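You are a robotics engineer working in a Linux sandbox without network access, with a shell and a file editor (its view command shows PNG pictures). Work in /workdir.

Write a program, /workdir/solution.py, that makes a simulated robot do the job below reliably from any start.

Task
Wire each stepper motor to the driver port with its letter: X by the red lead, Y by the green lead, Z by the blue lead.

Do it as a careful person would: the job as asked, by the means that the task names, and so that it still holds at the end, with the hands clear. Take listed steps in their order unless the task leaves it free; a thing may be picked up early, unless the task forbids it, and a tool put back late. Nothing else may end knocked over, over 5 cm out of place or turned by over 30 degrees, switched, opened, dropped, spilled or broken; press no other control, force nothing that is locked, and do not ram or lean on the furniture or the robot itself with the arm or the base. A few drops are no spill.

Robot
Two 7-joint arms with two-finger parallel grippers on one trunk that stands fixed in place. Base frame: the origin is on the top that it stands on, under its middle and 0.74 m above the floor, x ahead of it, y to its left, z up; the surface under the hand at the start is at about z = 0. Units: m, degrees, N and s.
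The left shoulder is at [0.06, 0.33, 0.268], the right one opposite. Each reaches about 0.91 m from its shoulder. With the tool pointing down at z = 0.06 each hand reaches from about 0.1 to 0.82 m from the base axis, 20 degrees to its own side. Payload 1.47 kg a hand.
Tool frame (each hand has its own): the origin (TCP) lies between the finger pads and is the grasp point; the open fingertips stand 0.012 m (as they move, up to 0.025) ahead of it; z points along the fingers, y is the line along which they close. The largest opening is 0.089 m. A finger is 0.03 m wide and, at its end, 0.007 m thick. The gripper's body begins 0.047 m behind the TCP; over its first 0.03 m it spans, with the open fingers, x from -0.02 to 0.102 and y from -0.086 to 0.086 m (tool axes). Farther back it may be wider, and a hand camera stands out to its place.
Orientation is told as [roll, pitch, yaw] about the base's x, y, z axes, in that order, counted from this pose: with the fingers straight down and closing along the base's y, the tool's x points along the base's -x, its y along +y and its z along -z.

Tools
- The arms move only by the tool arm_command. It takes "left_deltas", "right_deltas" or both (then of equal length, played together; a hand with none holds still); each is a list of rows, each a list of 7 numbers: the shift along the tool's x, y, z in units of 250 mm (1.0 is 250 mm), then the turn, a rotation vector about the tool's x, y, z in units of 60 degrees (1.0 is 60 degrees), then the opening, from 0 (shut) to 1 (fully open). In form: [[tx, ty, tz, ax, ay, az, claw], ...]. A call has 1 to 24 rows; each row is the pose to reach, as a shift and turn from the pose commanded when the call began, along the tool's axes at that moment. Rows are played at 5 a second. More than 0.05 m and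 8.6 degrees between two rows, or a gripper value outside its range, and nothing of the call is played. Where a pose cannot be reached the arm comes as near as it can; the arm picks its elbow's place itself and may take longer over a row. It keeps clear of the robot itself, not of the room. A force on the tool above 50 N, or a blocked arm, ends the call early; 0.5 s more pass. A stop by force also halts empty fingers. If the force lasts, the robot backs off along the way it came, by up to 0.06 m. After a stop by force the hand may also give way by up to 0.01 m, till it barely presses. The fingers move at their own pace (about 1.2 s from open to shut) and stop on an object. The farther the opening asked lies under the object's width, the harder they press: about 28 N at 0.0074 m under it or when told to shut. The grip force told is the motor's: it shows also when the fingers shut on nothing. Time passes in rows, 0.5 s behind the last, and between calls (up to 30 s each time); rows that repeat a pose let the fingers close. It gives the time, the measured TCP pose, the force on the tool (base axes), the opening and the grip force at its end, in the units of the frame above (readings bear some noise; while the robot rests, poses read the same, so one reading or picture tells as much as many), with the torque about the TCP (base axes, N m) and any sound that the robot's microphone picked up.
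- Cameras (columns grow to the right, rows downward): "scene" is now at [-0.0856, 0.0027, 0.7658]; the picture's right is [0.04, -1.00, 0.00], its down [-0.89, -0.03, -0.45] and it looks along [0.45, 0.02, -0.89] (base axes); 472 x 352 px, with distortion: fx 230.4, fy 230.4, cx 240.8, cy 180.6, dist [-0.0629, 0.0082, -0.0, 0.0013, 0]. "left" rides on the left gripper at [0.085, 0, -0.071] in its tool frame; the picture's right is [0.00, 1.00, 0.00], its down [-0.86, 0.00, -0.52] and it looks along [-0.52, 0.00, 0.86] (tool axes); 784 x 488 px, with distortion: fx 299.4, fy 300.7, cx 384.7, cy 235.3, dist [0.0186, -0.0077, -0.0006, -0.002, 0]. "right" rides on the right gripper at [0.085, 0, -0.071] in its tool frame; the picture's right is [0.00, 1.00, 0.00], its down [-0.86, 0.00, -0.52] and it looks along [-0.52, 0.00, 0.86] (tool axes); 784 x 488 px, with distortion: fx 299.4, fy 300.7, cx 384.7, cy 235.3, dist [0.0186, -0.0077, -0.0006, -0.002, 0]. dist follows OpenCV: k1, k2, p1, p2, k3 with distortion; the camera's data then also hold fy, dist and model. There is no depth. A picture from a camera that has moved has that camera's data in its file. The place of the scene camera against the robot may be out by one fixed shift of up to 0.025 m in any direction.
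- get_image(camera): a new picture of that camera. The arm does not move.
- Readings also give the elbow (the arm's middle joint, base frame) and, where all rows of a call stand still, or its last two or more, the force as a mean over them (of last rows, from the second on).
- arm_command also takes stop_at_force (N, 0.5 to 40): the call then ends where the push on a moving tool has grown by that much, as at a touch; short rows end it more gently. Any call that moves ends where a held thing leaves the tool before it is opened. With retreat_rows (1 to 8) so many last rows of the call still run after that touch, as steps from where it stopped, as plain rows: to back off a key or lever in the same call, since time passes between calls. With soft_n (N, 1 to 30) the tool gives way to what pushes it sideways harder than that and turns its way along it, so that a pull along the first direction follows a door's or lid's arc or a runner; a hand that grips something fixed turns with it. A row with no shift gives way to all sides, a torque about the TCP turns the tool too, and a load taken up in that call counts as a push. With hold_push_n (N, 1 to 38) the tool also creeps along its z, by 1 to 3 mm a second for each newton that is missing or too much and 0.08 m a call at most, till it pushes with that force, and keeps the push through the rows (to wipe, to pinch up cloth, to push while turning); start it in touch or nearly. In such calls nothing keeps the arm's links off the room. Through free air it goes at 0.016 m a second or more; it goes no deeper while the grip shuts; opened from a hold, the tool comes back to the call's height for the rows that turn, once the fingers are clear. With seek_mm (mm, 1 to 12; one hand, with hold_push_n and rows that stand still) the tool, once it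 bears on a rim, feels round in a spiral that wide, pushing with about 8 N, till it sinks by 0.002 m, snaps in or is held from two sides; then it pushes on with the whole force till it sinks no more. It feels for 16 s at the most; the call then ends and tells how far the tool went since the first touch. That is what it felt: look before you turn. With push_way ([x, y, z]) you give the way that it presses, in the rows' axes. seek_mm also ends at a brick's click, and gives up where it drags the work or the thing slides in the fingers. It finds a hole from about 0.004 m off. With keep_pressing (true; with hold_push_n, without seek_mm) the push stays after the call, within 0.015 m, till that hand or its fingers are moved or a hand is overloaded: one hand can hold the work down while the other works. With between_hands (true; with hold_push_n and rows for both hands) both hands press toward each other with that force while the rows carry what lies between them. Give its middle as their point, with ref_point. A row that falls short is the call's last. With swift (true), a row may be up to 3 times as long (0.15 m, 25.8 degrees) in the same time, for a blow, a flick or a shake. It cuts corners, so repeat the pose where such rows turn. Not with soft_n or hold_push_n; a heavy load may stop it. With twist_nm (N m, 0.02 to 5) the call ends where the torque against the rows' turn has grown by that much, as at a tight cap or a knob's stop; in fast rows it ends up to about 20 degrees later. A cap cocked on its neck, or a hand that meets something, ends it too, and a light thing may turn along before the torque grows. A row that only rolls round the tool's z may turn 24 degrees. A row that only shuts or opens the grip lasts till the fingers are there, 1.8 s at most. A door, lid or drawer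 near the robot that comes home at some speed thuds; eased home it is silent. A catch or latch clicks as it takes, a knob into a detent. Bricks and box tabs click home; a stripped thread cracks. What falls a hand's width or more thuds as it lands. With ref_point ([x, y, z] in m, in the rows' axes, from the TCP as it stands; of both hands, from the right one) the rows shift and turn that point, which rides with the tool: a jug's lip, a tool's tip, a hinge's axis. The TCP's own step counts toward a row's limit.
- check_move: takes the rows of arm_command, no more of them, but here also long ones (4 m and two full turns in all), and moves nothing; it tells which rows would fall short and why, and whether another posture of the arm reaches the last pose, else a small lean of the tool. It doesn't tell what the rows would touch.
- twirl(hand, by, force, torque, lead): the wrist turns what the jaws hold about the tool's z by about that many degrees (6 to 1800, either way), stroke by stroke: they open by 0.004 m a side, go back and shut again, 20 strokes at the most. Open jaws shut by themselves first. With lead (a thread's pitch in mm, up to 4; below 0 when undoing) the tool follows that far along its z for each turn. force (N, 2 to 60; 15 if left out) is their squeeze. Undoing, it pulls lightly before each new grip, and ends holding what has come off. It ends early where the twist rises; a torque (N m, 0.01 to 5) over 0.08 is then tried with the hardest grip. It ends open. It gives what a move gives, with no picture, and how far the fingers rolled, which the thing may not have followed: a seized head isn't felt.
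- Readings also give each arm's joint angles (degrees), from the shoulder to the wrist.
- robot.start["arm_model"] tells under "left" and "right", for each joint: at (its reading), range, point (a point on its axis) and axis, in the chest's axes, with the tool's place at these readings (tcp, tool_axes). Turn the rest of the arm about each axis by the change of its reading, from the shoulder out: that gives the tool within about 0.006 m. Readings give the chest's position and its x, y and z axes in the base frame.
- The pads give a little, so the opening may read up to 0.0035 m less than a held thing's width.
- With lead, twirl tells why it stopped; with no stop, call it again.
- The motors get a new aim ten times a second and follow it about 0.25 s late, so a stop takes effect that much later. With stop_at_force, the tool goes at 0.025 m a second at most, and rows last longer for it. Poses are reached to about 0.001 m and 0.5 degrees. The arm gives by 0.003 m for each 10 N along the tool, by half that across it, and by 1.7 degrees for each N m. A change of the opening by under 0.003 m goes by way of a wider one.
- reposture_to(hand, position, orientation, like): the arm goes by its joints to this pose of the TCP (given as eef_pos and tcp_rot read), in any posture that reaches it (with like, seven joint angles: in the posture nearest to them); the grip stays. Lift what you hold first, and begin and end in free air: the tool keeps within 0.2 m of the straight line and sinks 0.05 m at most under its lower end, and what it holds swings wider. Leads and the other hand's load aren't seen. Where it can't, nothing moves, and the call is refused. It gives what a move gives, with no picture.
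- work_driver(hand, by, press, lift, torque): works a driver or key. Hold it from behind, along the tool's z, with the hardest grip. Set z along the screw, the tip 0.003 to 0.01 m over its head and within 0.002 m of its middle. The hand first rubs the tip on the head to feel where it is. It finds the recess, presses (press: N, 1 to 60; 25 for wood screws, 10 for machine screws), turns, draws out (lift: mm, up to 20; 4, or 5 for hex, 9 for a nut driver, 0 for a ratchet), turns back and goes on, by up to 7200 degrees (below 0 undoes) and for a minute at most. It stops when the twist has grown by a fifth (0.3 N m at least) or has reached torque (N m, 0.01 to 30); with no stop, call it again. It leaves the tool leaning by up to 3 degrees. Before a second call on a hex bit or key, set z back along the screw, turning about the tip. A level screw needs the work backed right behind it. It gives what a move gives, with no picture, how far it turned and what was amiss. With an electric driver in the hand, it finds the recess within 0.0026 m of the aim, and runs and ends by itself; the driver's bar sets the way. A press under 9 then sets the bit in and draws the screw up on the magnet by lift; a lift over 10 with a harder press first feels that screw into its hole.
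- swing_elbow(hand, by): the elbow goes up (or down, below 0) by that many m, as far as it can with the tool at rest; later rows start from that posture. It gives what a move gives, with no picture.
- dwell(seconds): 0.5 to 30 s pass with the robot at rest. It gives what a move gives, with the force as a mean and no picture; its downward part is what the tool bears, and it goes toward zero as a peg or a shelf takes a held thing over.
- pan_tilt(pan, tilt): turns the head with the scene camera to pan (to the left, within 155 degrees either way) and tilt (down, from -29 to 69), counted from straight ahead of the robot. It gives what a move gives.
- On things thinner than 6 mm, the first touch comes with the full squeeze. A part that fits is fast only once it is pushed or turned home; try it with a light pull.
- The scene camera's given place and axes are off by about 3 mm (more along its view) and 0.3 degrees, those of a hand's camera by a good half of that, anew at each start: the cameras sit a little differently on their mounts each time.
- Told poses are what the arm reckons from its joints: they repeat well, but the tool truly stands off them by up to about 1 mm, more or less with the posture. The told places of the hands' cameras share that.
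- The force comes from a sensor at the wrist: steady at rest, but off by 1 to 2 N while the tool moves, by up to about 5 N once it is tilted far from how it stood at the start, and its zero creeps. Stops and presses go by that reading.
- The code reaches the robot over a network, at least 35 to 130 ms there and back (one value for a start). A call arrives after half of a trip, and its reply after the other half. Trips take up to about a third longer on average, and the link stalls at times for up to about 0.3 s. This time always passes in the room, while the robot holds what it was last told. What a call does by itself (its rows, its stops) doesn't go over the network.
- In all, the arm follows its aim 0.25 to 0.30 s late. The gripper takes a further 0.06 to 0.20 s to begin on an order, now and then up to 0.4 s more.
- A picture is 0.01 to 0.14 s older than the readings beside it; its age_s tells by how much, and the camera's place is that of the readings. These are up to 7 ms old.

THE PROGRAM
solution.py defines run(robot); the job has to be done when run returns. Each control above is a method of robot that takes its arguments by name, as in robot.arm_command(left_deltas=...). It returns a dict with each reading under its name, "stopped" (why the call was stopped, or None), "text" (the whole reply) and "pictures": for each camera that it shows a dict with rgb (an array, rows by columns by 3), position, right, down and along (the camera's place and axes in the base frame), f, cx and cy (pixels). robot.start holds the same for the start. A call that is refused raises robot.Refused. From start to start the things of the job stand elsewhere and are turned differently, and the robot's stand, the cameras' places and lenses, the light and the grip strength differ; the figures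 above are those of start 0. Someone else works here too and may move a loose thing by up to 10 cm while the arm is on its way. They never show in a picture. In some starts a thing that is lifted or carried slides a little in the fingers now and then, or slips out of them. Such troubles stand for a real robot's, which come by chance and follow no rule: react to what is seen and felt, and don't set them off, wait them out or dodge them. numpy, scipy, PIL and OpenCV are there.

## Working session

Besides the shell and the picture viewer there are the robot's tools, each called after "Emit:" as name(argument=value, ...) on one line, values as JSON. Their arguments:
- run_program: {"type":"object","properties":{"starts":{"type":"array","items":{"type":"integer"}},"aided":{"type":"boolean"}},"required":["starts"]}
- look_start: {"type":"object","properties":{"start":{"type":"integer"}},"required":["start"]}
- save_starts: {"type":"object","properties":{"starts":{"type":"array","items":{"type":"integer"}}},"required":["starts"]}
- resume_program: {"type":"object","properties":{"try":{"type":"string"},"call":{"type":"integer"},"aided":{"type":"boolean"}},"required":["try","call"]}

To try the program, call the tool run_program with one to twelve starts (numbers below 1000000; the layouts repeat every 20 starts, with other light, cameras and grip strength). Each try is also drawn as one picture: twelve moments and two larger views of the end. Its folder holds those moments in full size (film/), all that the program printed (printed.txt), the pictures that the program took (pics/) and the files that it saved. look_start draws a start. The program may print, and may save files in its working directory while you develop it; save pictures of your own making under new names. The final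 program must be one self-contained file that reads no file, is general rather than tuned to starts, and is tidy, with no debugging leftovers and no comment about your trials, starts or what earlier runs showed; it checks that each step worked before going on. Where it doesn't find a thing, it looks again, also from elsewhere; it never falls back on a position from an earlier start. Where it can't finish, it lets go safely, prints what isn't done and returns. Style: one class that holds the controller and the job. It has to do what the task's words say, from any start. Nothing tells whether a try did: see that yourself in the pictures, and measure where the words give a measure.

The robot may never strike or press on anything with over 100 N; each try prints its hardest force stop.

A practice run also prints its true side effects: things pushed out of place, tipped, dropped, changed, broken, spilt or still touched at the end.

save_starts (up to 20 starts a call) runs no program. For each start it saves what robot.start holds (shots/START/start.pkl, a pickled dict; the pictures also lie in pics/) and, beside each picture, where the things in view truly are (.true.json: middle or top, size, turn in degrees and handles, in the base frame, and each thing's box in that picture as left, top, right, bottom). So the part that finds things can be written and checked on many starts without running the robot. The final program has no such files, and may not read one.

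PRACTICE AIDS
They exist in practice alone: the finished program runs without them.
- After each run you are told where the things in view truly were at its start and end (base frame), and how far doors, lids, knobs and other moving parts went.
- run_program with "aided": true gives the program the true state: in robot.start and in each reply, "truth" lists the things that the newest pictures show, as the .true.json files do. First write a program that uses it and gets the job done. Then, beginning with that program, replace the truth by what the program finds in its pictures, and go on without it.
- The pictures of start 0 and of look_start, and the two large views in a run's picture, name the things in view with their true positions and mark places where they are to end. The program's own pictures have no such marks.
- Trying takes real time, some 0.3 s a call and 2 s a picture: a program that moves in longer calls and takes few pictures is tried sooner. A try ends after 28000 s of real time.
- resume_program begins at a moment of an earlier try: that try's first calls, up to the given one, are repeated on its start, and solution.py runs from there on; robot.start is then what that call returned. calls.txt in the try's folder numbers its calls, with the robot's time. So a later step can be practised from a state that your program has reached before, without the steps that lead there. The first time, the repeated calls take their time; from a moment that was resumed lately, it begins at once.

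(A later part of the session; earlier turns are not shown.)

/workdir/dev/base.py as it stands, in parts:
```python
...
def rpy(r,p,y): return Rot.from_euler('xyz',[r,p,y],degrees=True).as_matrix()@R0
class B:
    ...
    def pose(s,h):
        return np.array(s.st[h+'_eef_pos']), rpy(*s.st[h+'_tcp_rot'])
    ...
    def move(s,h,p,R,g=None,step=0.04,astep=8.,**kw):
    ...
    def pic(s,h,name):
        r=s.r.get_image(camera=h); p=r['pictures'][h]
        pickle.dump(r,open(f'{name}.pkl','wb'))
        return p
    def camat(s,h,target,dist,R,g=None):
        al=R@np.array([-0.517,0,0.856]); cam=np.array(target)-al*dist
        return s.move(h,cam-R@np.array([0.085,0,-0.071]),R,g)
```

View /workdir/view/a.png

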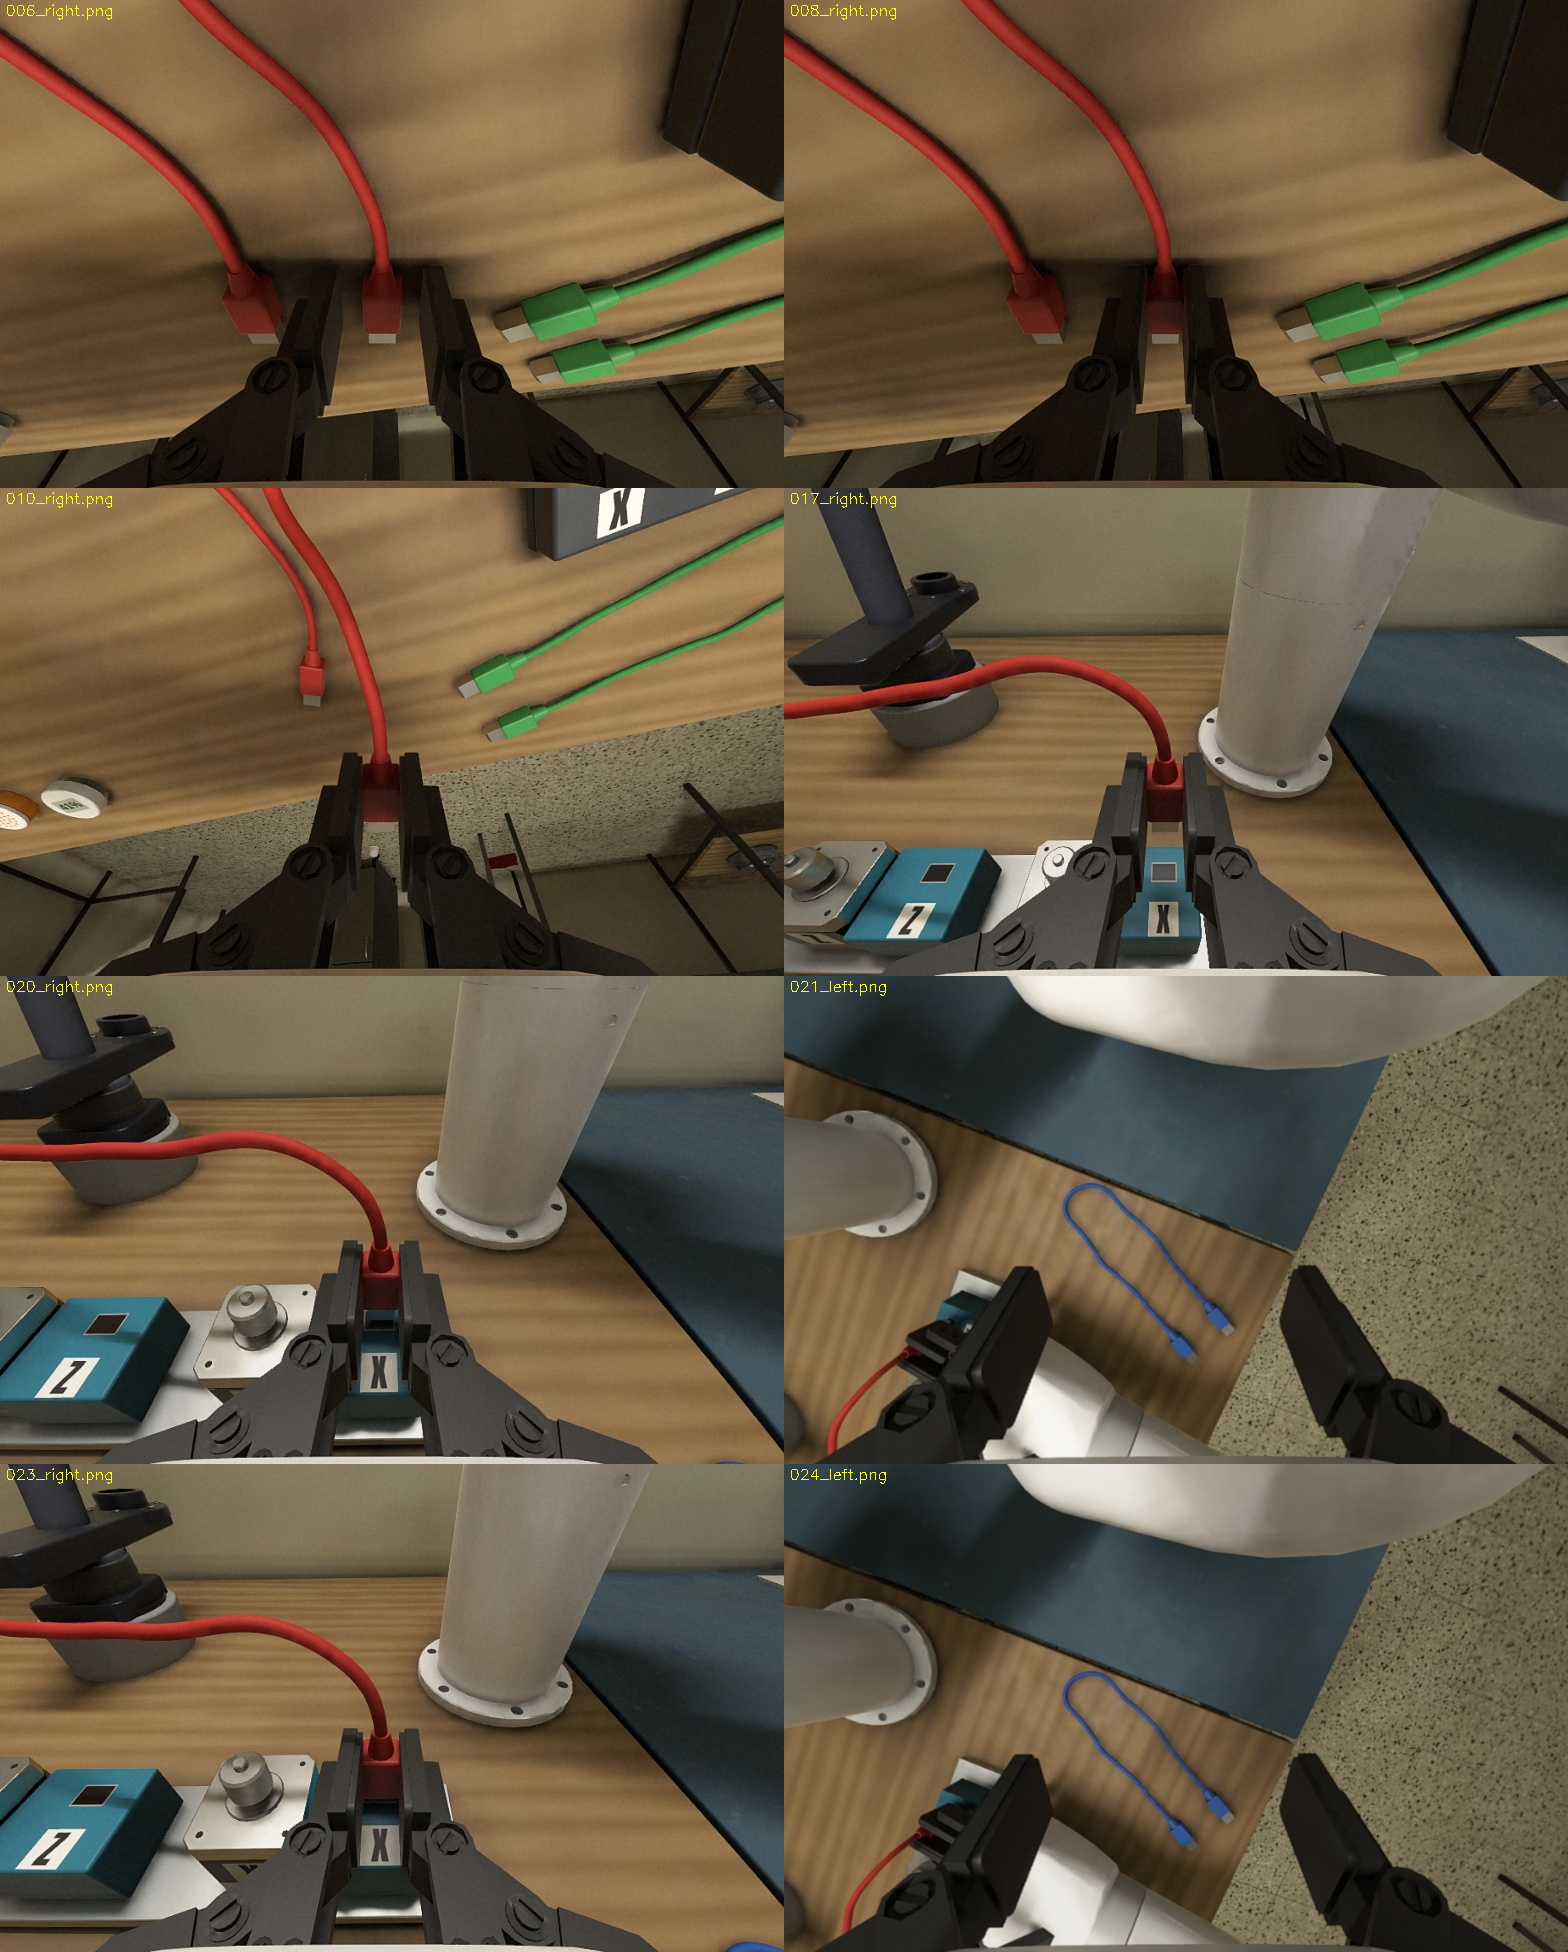

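```bash
cd /workdir; cat dev/base.py > solution.py; cat >> solution.py <<'E'
def run(robot):
    b=B(robot); b.grip['right']=0.
    p,R=b.pose('right')
    def tr(): 
        robot.get_image(camera='right')
    for k in range(1,13):
        p1,R1=b.pose('right')
        d=R1.T@np.array([0,0,-0.001])/0.25
        b.st=robot.arm_command(right_deltas=[[*map(float,d),0,0,0,0]])
        s=b.st; print(k,s['right_eef_pos'],s['right_tcp_rot'],s['right_ft_force'],s['right_moment'],s['stopped'],[l for l in s['text'].split('\n') if 'sound' in l or 'click' in l],[k for k in s if 'sound' in k or 'hear' in k])
        if s['right_ft_force'][2]>35: break
    r=robot.get_image(camera='right'); print([t for t in r['truth'] if t['name']=='red plug'])
    for k in range(1,16):
        p1,R1=b.pose('right')
        d=R1.T@np.array([0,0,0.001])/0.25
        b.st=robot.arm_command(right_deltas=[[*map(float,d),0,0,0,0]])
        s=b.st; print(k,s['right_eef_pos'],s['right_tcp_rot'],s['right_ft_force'],s['right_moment'],s['stopped'],[l for l in s['text'].split('\n') if 'sound' in l or 'click' in l])
    r=robot.get_image(camera='right'); print([t for t in r['truth'] if t['name']=='red plug'])
E
```

```text
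(no output)
```

Emit:
resume_program(try="005_start3", call=23, aided=true)

```text
start 3: the program ran to its end; ended at 44 s after 29 calls; force stops 0; side effects: mt red a is still touched; picture: runs/006_start3/film.png
truly, at the start (base frame, m): red motor lead middle [0.256, -0.129, 0.003]; red plug middle [0.383, -0.1, 0.007], turned -108.0 degrees; red plug middle [0.367, -0.149, 0.007], turned -108.0 degrees; green motor lead middle [0.396, 0.091, 0.003]; green plug middle [0.456, -0.021, 0.007], turned -164.0 degrees; green plug middle [0.406, -0.036, 0.007], turned -164.0 degrees; blue motor lead middle [0.333, 0.349, 0.003]; blue plug middle [0.455, 0.313, 0.007], turned -118.0 degrees; blue plug middle [0.43, 0.267, 0.007], turned -118.0 degrees; stepper driver unit middle [0.297, 0.081, 0.017], turned 93.0 degrees; motor test rig middle [0.194, 0.076, 0.036], turned 87.0 degrees; dry box hood middle [0.235, -0.41, 0.1], turned 165.0 degrees
truly, at the end (base frame, m): red motor lead middle [0.203, 0.092, 0.085]; red plug middle [0.193, 0.228, 0.052], turned -93.0 degrees; red plug middle [0.312, -0.032, 0.015], turned -169.0 degrees; green motor lead middle [0.396, 0.091, 0.003]; green plug middle [0.456, -0.021, 0.007], turned -164.0 degrees; green plug middle [0.406, -0.036, 0.007], turned -164.0 degrees; blue motor lead middle [0.333, 0.349, 0.003]; blue plug middle [0.455, 0.313, 0.007], turned -118.0 degrees; blue plug middle [0.43, 0.267, 0.007], turned -118.0 degrees; motor test rig middle [0.194, 0.076, 0.039], turned 87.0 degrees; stepper driver unit middle [0.297, 0.081, 0.017], turned 93.0 degrees
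78, 0.0649] [1.1, 80.6, -1.7] [2.4, -6.0, 10.9] [-0.19, 0.11, 0.19] None [] []
8 [0.2151, 0.2278, 0.0645] [1.2, 80.6, -1.5] [2.3, -6.9, 12.6] [-0.22, 0.13, 0.24] None [] []
9 [0.2149, 0.2277, 0.0629] [1.1, 80.5, -1.6] [2.3, -6.3, 10.1] [-0.2, 0.17, 0.22] None [] []
10 [0.2149, 0.2279, 0.061] [1.2, 80.5, -1.6] [2.1, -6.5, 10.1] [-0.18, 0.13, 0.18] None [] ['heard']
11 [0.2148, 0.228, 0.0605] [1.1, 80.5, -1.6] [2.4, -6.6, 9.9] [-0.18, 0.2, 0.17] None [] []
12 [0.2149, 0.2281, 0.0604] [1.2, 80.7, -1.5] [2.2, -7.7, 12.9] [-0.22, 0.22, 0.19] None [] []
[{'name': 'red plug', 'centre': [0.194, 0.229, 0.045], 'size': [0.015, 0.013, 0.037], 'yaw': -93.0, 'tilt': 0, 'foot_top_z': [0.027, 0.064]}, {'name': 'red plug', 'centre': [0.312, -0.033, 0.015], 'size': [0.015, 0.013, 0.037], 'yaw': -169.0, 'tilt': 53, 'foot_top_z': [-0.004, 0.034]}]
1 [0.2149, 0.2281, 0.0604] [1.1, 80.6, -1.6] [2.1, -6.7, 11.5] [-0.2, 0.14, 0.22] None []
2 [0.2148, 0.2281, 0.0604] [1.0, 80.6, -1.7] [2.0, -5.8, 9.5] [-0.18, 0.12, 0.21] None []
3 [0.2148, 0.2281, 0.0605] [0.9, 80.5, -1.9] [2.1, -4.9, 7.6] [-0.16, 0.08, 0.19] None []
4 [0.2148, 0.228, 0.0605] [0.8, 80.4, -2.0] [2.5, -4.2, 5.8] [-0.13, 0.06, 0.16] None []
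5 [0.2147, 0.228, 0.0605] [0.7, 80.3, -2.2] [2.6, -3.5, 4.1] [-0.11, 0.04, 0.16] None []
6 [0.2147, 0.228, 0.0606] [0.5, 80.2, -2.4] [2.4, -3.0, 2.7] [-0.1, -0.03, 0.12] None []
7 [0.2146, 0.228, 0.0606] [0.3, 80.2, -2.6] [2.2, -2.3, 0.7] [-0.08, -0.03, 0.11] None []
8 [0.2146, 0.228, 0.0607] [0.1, 80.1, -2.9] [2.4, -1.7, -1.1] [-0.07, -0.06, 0.13] None []
9 [0.2146, 0.2281, 0.0607] [-0.3, 80.0, -3.3] [1.6, -2.0, -4.1] [-0.08, -0.12, 0.14] None []
10 [0.2145, 0.2281, 0.0609] [-0.6, 79.9, -3.5] [1.4, -2.1, -7.4] [-0.1, -0.21, 0.13] None []
11 [0.2143, 0.2278, 0.0616] [-0.8, 79.8, -3.6] [1.1, -2.5, -8.5] [-0.11, -0.21, 0.13] None []
12 [0.2139, 0.2277, 0.0634] [-0.7, 79.8, -3.6] [1.1, -2.6, -8.6] [-0.11, -0.18, 0.15] None []
13 [0.2137, 0.2276, 0.0649] [-0.7, 79.8, -3.5] [1.3, -2.9, -8.5] [-0.11, -0.22, 0.13] None []
14 [0.2139, 0.2277, 0.0659] [-0.5, 79.8, -3.4] [0.9, -2.8, -8.2] [-0.11, -0.25, 0.11] None []
15 [0.2145, 0.2273, 0.0665] [-0.7, 79.8, -3.6] [1.2, -2.1, -9.0] [-0.1, -0.18, 0.12] None []
[{'name': 'red plug', 'centre': [0.193, 0.228, 0.052], 'size': [0.015, 0.013, 0.037], 'yaw': -93.0, 'tilt': 1, 'foot_top_z': [0.033, 0.07]}, {'name': 'red plug', 'centre': [0.312, -0.032, 0.015], 'size': [0.015, 0.013, 0.037], 'yaw': -169.0, 'tilt': 53, 'foot_top_z': [-0.004, 0.034]}]
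```

```bash
cd /workdir; cat $(ls -d runs/* | tail -1)/printed.txt
```

```text
1 [0.2148, 0.2279, 0.0652] [-0.5, 80.2, -3.4] [0.6, -3.3, 0.6] [-0.14, -0.04, 0.11] None [] []
2 [0.2149, 0.2278, 0.0652] [-0.2, 80.2, -3.0] [0.8, -3.4, 2.4] [-0.15, 0.0, 0.15] None [] []
3 [0.2148, 0.2278, 0.0652] [0.3, 80.2, -2.5] [1.9, -3.7, 4.0] [-0.16, 0.02, 0.17] None [] []
4 [0.2149, 0.2278, 0.0651] [0.5, 80.3, -2.3] [2.2, -4.1, 5.8] [-0.17, 0.04, 0.19] None [] []
5 [0.2149, 0.2278, 0.0651] [0.7, 80.4, -2.1] [2.5, -4.7, 7.7] [-0.18, 0.09, 0.2] None [] []
6 [0.215, 0.2278, 0.0649] [0.9, 80.5, -1.9] [2.5, -5.4, 9.4] [-0.18, 0.1, 0.18] None [] []
7 [0.215, 0.2278, 0.0649] [1.1, 80.6, -1.7] [2.4, -6.0, 10.9] [-0.19, 0.11, 0.19] None [] []
8 [0.2151, 0.2278, 0.0645] [1.2, 80.6, -1.5] [2.3, -6.9, 12.6] [-0.22, 0.13, 0.24] None [] []
9 [0.2149, 0.2277, 0.0629] [1.1, 80.5, -1.6] [2.3, -6.3, 10.1] [-0.2, 0.17, 0.22] None [] []
10 [0.2149, 0.2279, 0.061] [1.2, 80.5, -1.6] [2.1, -6.5, 10.1] [-0.18, 0.13, 0.18] None [] ['heard']
11 [0.2148, 0.228, 0.0605] [1.1, 80.5, -1.6] [2.4, -6.6, 9.9] [-0.18, 0.2, 0.17] None [] []
12 [0.2149, 0.2281, 0.0604] [1.2, 80.7, -1.5] [2.2, -7.7, 12.9] [-0.22, 0.22, 0.19] None [] []
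[{'name': 'red plug', 'centre': [0.194, 0.229, 0.045], 'size': [0.015, 0.013, 0.037], 'yaw': -93.0, 'tilt': 0, 'foot_top_z': [0.027, 0.064]}, {'name': 'red plug', 'centre': [0.312, -0.033, 0.015], 'size': [0.015, 0.013, 0.037], 'yaw': -169.0, 'tilt': 53, 'foot_top_z': [-0.004, 0.034]}]
1 [0.2149, 0.2281, 0.0604] [1.1, 80.6, -1.6] [2.1, -6.7, 11.5] [-0.2, 0.14, 0.22] None []
2 [0.2148, 0.2281, 0.0604] [1.0, 80.6, -1.7] [2.0, -5.8, 9.5] [-0.18, 0.12, 0.21] None []
3 [0.2148, 0.2281, 0.0605] [0.9, 80.5, -1.9] [2.1, -4.9, 7.6] [-0.16, 0.08, 0.19] None []
4 [0.2148, 0.228, 0.0605] [0.8, 80.4, -2.0] [2.5, -4.2, 5.8] [-0.13, 0.06, 0.16] None []
5 [0.2147, 0.228, 0.0605] [0.7, 80.3, -2.2] [2.6, -3.5, 4.1] [-0.11, 0.04, 0.16] None []
6 [0.2147, 0.228, 0.0606] [0.5, 80.2, -2.4] [2.4, -3.0, 2.7] [-0.1, -0.03, 0.12] None []
7 [0.2146, 0.228, 0.0606] [0.3, 80.2, -2.6] [2.2, -2.3, 0.7] [-0.08, -0.03, 0.11] None []
8 [0.2146, 0.228, 0.0607] [0.1, 80.1, -2.9] [2.4, -1.7, -1.1] [-0.07, -0.06, 0.13] None []
9 [0.2146, 0.2281, 0.0607] [-0.3, 80.0, -3.3] [1.6, -2.0, -4.1] [-0.08, -0.12, 0.14] None []
10 [0.2145, 0.2281, 0.0609] [-0.6, 79.9, -3.5] [1.4, -2.1, -7.4] [-0.1, -0.21, 0.13] None []
11 [0.2143, 0.2278, 0.0616] [-0.8, 79.8, -3.6] [1.1, -2.5, -8.5] [-0.11, -0.21, 0.13] None []
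12 [0.2139, 0.2277, 0.0634] [-0.7, 79.8, -3.6] [1.1, -2.6, -8.6] [-0.11, -0.18, 0.15] None []
13 [0.2137, 0.2276, 0.0649] [-0.7, 79.8, -3.5] [1.3, -2.9, -8.5] [-0.11, -0.22, 0.13] None []
14 [0.2139, 0.2277, 0.0659] [-0.5, 79.8, -3.4] [0.9, -2.8, -8.2] [-0.11, -0.25, 0.11] None []
15 [0.2145, 0.2273, 0.0665] [-0.7, 79.8, -3.6] [1.2, -2.1, -9.0] [-0.1, -0.18, 0.12] None []
[{'name': 'red plug', 'centre': [0.193, 0.228, 0.052], 'size': [0.015, 0.013, 0.037], 'yaw': -93.0, 'tilt': 1, 'foot_top_z': [0.033, 0.07]}, {'name': 'red plug', 'centre': [0.312, -0.032, 0.015], 'size': [0.015, 0.013, 0.037], 'yaw': -169.0, 'tilt': 53, 'foot_top_z': [-0.004, 0.034]}]
```

```bash
cd /workdir; cat dev/base.py > solution.py; cat >> solution.py <<'E'
def run(robot):
    b=B(robot)
    T={}
    for t in robot.start['truth']: T.setdefault(t['name'],[]).append(t)
    d=np.array(T['stepper driver unit'][0]['centre']); m=np.array(T['motor test rig'][0]['centre'])
    pickle.dump(T,open('truth.pkl','wb'))
    park={'left':[0.40,0.42,0.33],'right':[0.42,-0.36,0.33]}
    D=rpy(0,31,0)
    for h,o in (('right','left'),('left','right')):
        b.move(o,park[o],rpy(0,0,0))
        b.camat(h,[0.42,-0.03 if h=='right' else 0.17,0],0.36,D); b.pic(h,h+'_over')
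        b.camat(h,[0.30,0.08,0.035],0.24,D); b.pic(h,h+'_ports')
        if h=='right':
            b.camat(h,[0.33,0.02,0.035],0.17,D); b.pic(h,h+'_ports2')
        for col in (('red','green') if h=='right' else ('blue',)):
            p=np.array(T[col+' plug'][0]['centre'])
            b.camat(h,p+[0.03,0,0],0.19,D); b.pic(h,col+'_0')
            b.camat(h,p+[0.0,0.0,0],0.19,rpy(0,0,0)); b.pic(h,col+'_1')
        b.move(h,b.pose(h)[0]+[0,0,0.15],rpy(0,0,0))
E
```

```text
(no output)
```

Emit:
run_program(starts=[20,21,22,24,25,26,28,29,32,34,35,39], aided=true)

```text
start 20: the program ran to its end; ended at 30 s after 26 calls; force stops 0; side effects: none; picture: runs/007_start20/film.png
truly, at the start (base frame, m): red motor lead middle [0.287, -0.31, 0.003]; red plug middle [0.383, -0.227, 0.007], turned -61.0 degrees; red plug middle [0.408, -0.273, 0.007], turned -61.0 degrees; green motor lead middle [0.274, 0.045, 0.036]; green plug middle [0.343, -0.047, 0.007], turned -176.0 degrees; green plug middle [0.29, -0.055, 0.008], turned -173.0 degrees; blue motor lead middle [0.255, 0.358, 0.003]; blue plug middle [0.382, 0.359, 0.007], turned -101.0 degrees; blue plug middle [0.372, 0.308, 0.007], turned -101.0 degrees; stepper driver unit middle [0.287, 0.078, 0.017], turned 91.0 degrees; motor test rig middle [0.198, 0.069, 0.036], turned 89.0 degrees; dry box hood middle [0.235, -0.41, 0.1], turned 165.0 degrees; humidity gauge middle [0.42, -0.415, 0.01], turned 90.0 degrees
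truly, at the end (base frame, m): red motor lead middle [0.287, -0.31, 0.003]; red plug middle [0.383, -0.227, 0.007], turned -61.0 degrees; red plug middle [0.408, -0.273, 0.007], turned -61.0 degrees; green motor lead middle [0.274, 0.045, 0.036]; green plug middle [0.343, -0.047, 0.007], turned -176.0 degrees; green plug middle [0.29, -0.055, 0.008], turned -173.0 degrees; blue motor lead middle [0.255, 0.358, 0.003]; blue plug middle [0.382, 0.359, 0.007], turned -101.0 degrees; blue plug middle [0.372, 0.308, 0.007], turned -101.0 degrees; dry box hood middle [0.235, -0.41, 0.1], turned 165.0 degrees; humidity gauge middle [0.42, -0.415, 0.01], turned 90.0 degrees; desiccant pod middle [0.415, -0.505, 0.009], turned 90.0 degrees; stepper driver unit middle [0.287, 0.078, 0.017], turned 91.0 degrees; motor test rig middle [0.198, 0.069, 0.036], turned 89.0 degrees; boxed gear set middle [0.365, 0.705, 0.018], turned 98.0 degrees
move left [0.4  0.42 0.33] err [ 0.0007 -0.001   0.    ] 0.1  F [0.0, 0.0, 0.2] gap 0.0888 [56.4, -45.1, -47.9, 121.7, -31.7, 91.9, -162.6] t 2.6 []
move right [ 0.4555 -0.03    0.2554] err [0.0006 0.0002 0.0006] 0.3  F [0.1, -0.2, 0.2] gap 0.0888 [49.5, 30.8, -28.9, 73.9, 25.6, 107.8, -158.2] t 4.0 []
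move right [0.3357 0.08   0.1704] err [-0.0007  0.0008  0.0003] 0.3  F [0.0, -0.1, 0.2] gap 0.0888 [65.2, 26.4, -23.8, 94.2, 30.5, 87.5, -147.0] t 5.9 []
move right [0.3659 0.02   0.1004] err [ 0.0002 -0.0003 -0.0002] 0.3  F [0.2, 0.2, -0.1] gap 0.0888 [60.1, 28.5, -24.1, 103.1, 29.7, 79.3, -157.0] t 7.1 []
move right [ 0.4489 -0.227   0.0924] err [0.     0.0013 0.0013] 0.1  F [-0.4, 0.3, 0.1] gap 0.0888 [25.1, 22.4, -14.7, 111.0, 10.8, 78.2, -175.4] t 9.2 []
move right [ 0.3698 -0.227   0.0986] err [-0.0001 -0.0006 -0.0003] 0.1  F [0.0, -0.1, 0.2] gap 0.0888 [29.6, -15.0, -11.8, 156.1, -5.0, 38.7, -157.8] t 10.7 []
move right [ 0.4089 -0.047   0.0924] err [0.0004 0.0008 0.    ] 0.2  F [0.2, 0.5, 0.4] gap 0.0888 [34.8, 26.8, -4.0, 104.2, 17.3, 77.2, -157.5] t 12.3 []
move right [ 0.3298 -0.047   0.0986] err [-0.0003 -0.001  -0.0005] 0.1  F [0.0, -0.1, 0.0] gap 0.0888 [46.3, -2.7, 0.0, 143.9, -0.1, 38.7, -133.6] t 13.8 []
move right [ 0.3295 -0.048   0.2481] err [-0.0004  0.0001  0.0001] 0.1  F [0.0, -0.1, -0.1] gap 0.0888 [48.7, -16.1, -2.2, 130.2, -0.7, 65.8, -133.0] t 15.3 []
move right [ 0.42 -0.36  0.33] err [ 0.0011 -0.0008  0.0001] 0.1  F [-0.4, 0.0, 0.1] gap 0.0888 [33.8, -27.1, -30.3, 121.9, -13.4, 82.1, -171.8] t 17.8 []
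move left [0.4555 0.17   0.2554] err [-0.0006  0.0018  0.    ] 0.4  F [-0.1, -0.5, -0.2] gap 0.0888 [56.6, 22.0, -48.8, 91.4, 19.8, 105.4, -175.1] t 20.7 []
move left [0.3357 0.08   0.1704] err [ 0.0005 -0.0012 -0.0009] 0.2  F [0.3, -0.2, -0.2] gap 0.0888 [71.7, 8.3, -41.1, 119.2, 20.4, 83.0, -157.8] t 23.1 []
move left [0.4479 0.359  0.0924] err [-0.0007 -0.0009  0.0009] 0.3  F [0.2, -0.6, -0.4] gap 0.0888 [-26.9, 22.0, 26.0, 113.7, -9.9, 78.0, -175.2] t 26.2 []
move left [0.3688 0.359  0.0986] err [ 0.     -0.0002  0.0009] 0.0  F [0.3, 0.3, 0.1] gap 0.0888 [-132.4, 30.4, 123.6, 157.2, -35.5, 46.6, -158.6] t 28.2 []
move left [0.3688 0.3588 0.2495] err [ 0.0001  0.001  -0.0005] 0.1  F [0.4, -0.1, 0.0] gap 0.0888 [-133.8, 45.2, 139.5, 141.5, -28.2, 77.5, -158.2] t 29.7 []

start 21: the program ran to its end; ended at 32 s after 26 calls; force stops 0; side effects: none; picture: runs/007_start21/film.png
truly, at the start (base frame, m): red motor lead middle [0.303, -0.223, 0.003]; red plug middle [0.43, -0.228, 0.007], turned -104.0 degrees; red plug middle [0.417, -0.279, 0.007], turned -104.0 degrees; green motor lead middle [0.343, 0.016, 0.003]; green plug middle [0.366, -0.094, 0.007], turned -160.0 degrees; green plug middle [0.317, -0.111, 0.007], turned -160.0 degrees; blue motor lead middle [0.267, 0.407, 0.003]; blue plug middle [0.389, 0.371, 0.007], turned -118.0 degrees; blue plug middle [0.364, 0.325, 0.007], turned -118.0 degrees; stepper driver unit middle [0.286, 0.043, 0.017], turned 87.0 degrees; motor test rig middle [0.198, 0.056, 0.036], turned 90.0 degrees; dry box hood middle [0.235, -0.41, 0.1], turned 165.0 degrees; humidity gauge middle [0.42, -0.415, 0.01], turned 90.0 degrees
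truly, at the end (base frame, m): red motor lead middle [0.303, -0.223, 0.003]; red plug middle [0.43, -0.228, 0.007], turned -104.0 degrees; red plug middle [0.417, -0.279, 0.007], turned -104.0 degrees; green motor lead middle [0.343, 0.016, 0.003]; green plug middle [0.366, -0.094, 0.007], turned -160.0 degrees; green plug middle [0.317, -0.111, 0.007], turned -160.0 degrees; blue motor lead middle [0.267, 0.407, 0.003]; blue plug middle [0.389, 0.371, 0.007], turned -118.0 degrees; blue plug middle [0.364, 0.325, 0.007], turned -118.0 degrees; dry box hood middle [0.235, -0.41, 0.1], turned 165.0 degrees; humidity gauge middle [0.42, -0.415, 0.01], turned 90.0 degrees; desiccant pod middle [0.415, -0.505, 0.009], turned 90.0 degrees; boxed gear set middle [0.365, 0.705, 0.018], turned 98.0 degrees; stepper driver unit middle [0.286, 0.043, 0.017], turned 87.0 degrees; motor test rig middle [0.198, 0.056, 0.036], turned 90.0 degrees
move left [0.4  0.42 0.33] err [ 0.0009 -0.0004 -0.0001] 0.1  F [-0.1, -0.5, -0.4] gap 0.0888 [56.4, -45.1, -47.9, 121.7, -31.8, 91.9, -162.8] t 2.6 []
move right [ 0.4555 -0.03    0.2554] err [-0.0001  0.0004 -0.0007] 0.2  F [0.5, 0.1, 0.2] gap 0.0888 [47.1, 30.2, -25.3, 74.1, 24.3, 107.2, -157.2] t 4.1 []
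move right [0.3357 0.08   0.1704] err [ 0.0004 -0.0004  0.0011] 0.3  F [0.1, 0.1, 0.3] gap 0.0888 [62.4, 25.5, -20.3, 94.7, 28.9, 86.4, -146.2] t 5.9 []
move right [0.3659 0.02   0.1004] err [-0.0007  0.0003 -0.0003] 0.5  F [0.0, 0.0, 0.3] gap 0.0888 [57.3, 28.3, -20.7, 102.7, 28.1, 79.3, -155.6] t 7.3 []
move right [ 0.4959 -0.228   0.0924] err [ 0.0006  0.0009 -0.0004] 0.4  F [0.1, 0.2, 0.2] gap 0.0888 [19.2, 30.0, -10.3, 99.0, 9.8, 82.1, -175.4] t 10.4 []
move right [ 0.4168 -0.228   0.0986] err [ 0.0004 -0.0002  0.0004] 0.2  F [-0.3, 0.2, -0.1] gap 0.0888 [25.3, -6.0, -9.5, 147.2, -1.5, 39.0, -163.0] t 12.7 []
move right [ 0.4319 -0.094   0.0924] err [ 0.0002 -0.0001  0.0007] 0.4  F [-0.1, 0.2, 0.7] gap 0.0888 [27.9, 25.9, -2.5, 105.2, 14.2, 77.5, -161.1] t 14.3 []
move right [ 0.3528 -0.094   0.0986] err [-0.0002 -0.0004 -0.0006] 0.3  F [-0.3, -0.1, 0.2] gap 0.0888 [37.0, -5.1, 1.8, 146.4, 0.4, 38.9, -141.4] t 15.9 []
move right [ 0.3526 -0.0944  0.248 ] err [-0.0003 -0.0001  0.0004] 0.3  F [0.1, 0.2, 0.3] gap 0.0888 [36.9, -19.1, 1.7, 132.9, 0.8, 66.0, -141.9] t 17.4 []
move right [ 0.42 -0.36  0.33] err [-0.0002 -0.0004  0.0016] 0.2  F [-0.5, 0.1, 0.3] gap 0.0888 [26.8, -25.8, -24.9, 122.1, -10.7, 81.7, -174.5] t 19.7 []
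move left [0.4555 0.17   0.2554] err [ 0.0005  0.0001 -0.0004] 0.4  F [-0.1, -0.2, 0.2] gap 0.0888 [57.8, 23.0, -50.3, 90.8, 20.3, 105.6, -175.2] t 21.7 []
move left [0.3357 0.08   0.1704] err [-0.0003 -0.0003  0.001 ] 0.4  F [0.0, -0.3, -0.1] gap 0.0888 [73.5, 8.2, -43.0, 119.2, 20.7, 83.3, -158.3] t 24.3 []
move left [0.4549 0.371  0.0924] err [-0.0016 -0.0003  0.0004] 0.4  F [-0.1, -0.3, -0.1] gap 0.0888 [-30.1, 23.8, 27.9, 111.8, -11.4, 78.8, -175.6] t 27.6 []
move left [0.3758 0.371  0.0986] err [0.0003 0.0001 0.0004] 0.5  F [0.3, 0.3, -0.1] gap 0.0888 [-130.8, 29.9, 120.4, 155.7, -36.8, 46.5, -159.8] t 29.4 []
move left [0.3761 0.3711 0.249 ] err [ 0.0011  0.0008 -0.0006] 0.2  F [0.0, 0.0, -0.2] gap 0.0888 [-134.4, 43.3, 138.0, 140.1, -28.3, 76.8, -160.7] t 31.8 []

start 22: the program ran to its end; ended at 32 s after 26 calls; force stops 0; side effects: none; picture: runs/007_start22/film.png
truly, at the start (base frame, m): red motor lead middle [0.184, -0.162, 0.003]; red plug middle [0.306, -0.196, 0.007], turned -117.0 degrees; red plug middle [0.282, -0.242, 0.007], turned -117.0 degrees; green motor lead middle [0.404, 0.192, 0.003]; green plug middle [0.416, 0.064, 0.007], turned 174.0 degrees; green plug middle [0.364, 0.071, 0.007], turned 174.0 degrees; blue motor lead middle [0.308, 0.323, 0.003]; blue plug middle [0.437, 0.302, 0.007], turned -110.0 degrees; blue plug middle [0.404, 0.239, 0.007], turned -118.0 degrees; stepper driver unit middle [0.297, 0.076, 0.017], turned 93.0 degrees; humidity gauge middle [0.42, -0.415, 0.01], turned 90.0 degrees; motor test rig middle [0.195, 0.076, 0.036], turned 87.0 degrees; dry box hood middle [0.235, -0.41, 0.1], turned 165.0 degrees
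truly, at the end (base frame, m): red motor lead middle [0.184, -0.162, 0.003]; red plug middle [0.306, -0.196, 0.007], turned -117.0 degrees; red plug middle [0.282, -0.242, 0.007], turned -117.0 degrees; green motor lead middle [0.404, 0.192, 0.003]; green plug middle [0.416, 0.064, 0.007], turned 174.0 degrees; green plug middle [0.364, 0.071, 0.007], turned 174.0 degrees; blue motor lead middle [0.308, 0.323, 0.003]; blue plug middle [0.437, 0.302, 0.007], turned -110.0 degrees; blue plug middle [0.404, 0.239, 0.007], turned -118.0 degrees; dry box hood middle [0.235, -0.41, 0.1], turned 165.0 degrees; humidity gauge middle [0.42, -0.415, 0.01], turned 90.0 degrees; stepper driver unit middle [0.297, 0.076, 0.017], turned 93.0 degrees; desiccant pod middle [0.415, -0.505, 0.009], turned 90.0 degrees; motor test rig middle [0.195, 0.076, 0.036], turned 87.0 degrees
move left [0.4  0.42 0.33] err [0.0001 0.0006 0.    ] 0.1  F [-0.1, 0.0, -0.1] gap 0.0888 [38.6, -34.8, -39.5, 123.1, -21.2, 85.4, -173.7] t 1.6 []
move right [ 0.4555 -0.03    0.2554] err [0.     0.     0.0004] 0.6  F [-0.5, -0.3, 0.1] gap 0.0888 [16.5, 28.4, 18.1, 75.8, 8.4, 102.5, -145.3] t 3.0 []
move right [0.3357 0.08   0.1704] err [-0.0014 -0.0007  0.0007] 0.4  F [-0.3, 0.1, 0.1] gap 0.0888 [25.8, 26.0, 24.2, 95.7, 13.2, 81.6, -134.9] t 4.7 []
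move right [0.3659 0.02   0.1004] err [ 0.0003 -0.0004  0.0002] 0.4  F [-0.5, -0.4, 0.0] gap 0.0888 [20.7, 28.0, 21.6, 104.1, 10.9, 73.6, -143.4] t 6.0 []
move right [ 0.3719 -0.196   0.0924] err [-0.0006  0.0003  0.0007] 0.1  F [-0.5, 0.0, 0.1] gap 0.0888 [3.7, 11.1, 14.2, 127.4, 6.9, 71.6, -165.6] t 7.8 []
move right [ 0.2928 -0.196   0.0986] err [ 0.0011  0.0003 -0.0008] 0.2  F [0.1, 0.1, -0.1] gap 0.0888 [14.4, -29.0, 18.0, 166.5, 12.7, 41.9, -159.1] t 10.1 []
move right [0.4819 0.064  0.0924] err [-0.0001 -0.0003  0.0021] 0.3  F [-0.7, 0.0, 0.2] gap 0.0888 [23.2, 53.4, 21.7, 63.1, 2.5, 89.9, -140.3] t 13.4 []
move right [0.4028 0.064  0.0986] err [ 0.0004 -0.0013 -0.0013] 0.4  F [0.4, 0.1, 0.3] gap 0.0888 [29.8, 20.6, 20.4, 114.4, -9.8, 46.9, -124.0] t 14.8 []
move right [0.4032 0.0627 0.2473] err [-0.0009  0.0022 -0.0003] 0.4  F [-0.1, 0.0, -0.1] gap 0.0888 [27.7, 10.2, 23.3, 102.3, -4.6, 68.4, -127.9] t 17.1 []
move right [ 0.42 -0.36  0.33] err [ 0.      0.0002 -0.0006] 0.3  F [-0.1, 0.2, -0.1] gap 0.0888 [24.7, -25.3, -23.3, 122.4, -9.8, 81.3, -175.4] t 20.7 []
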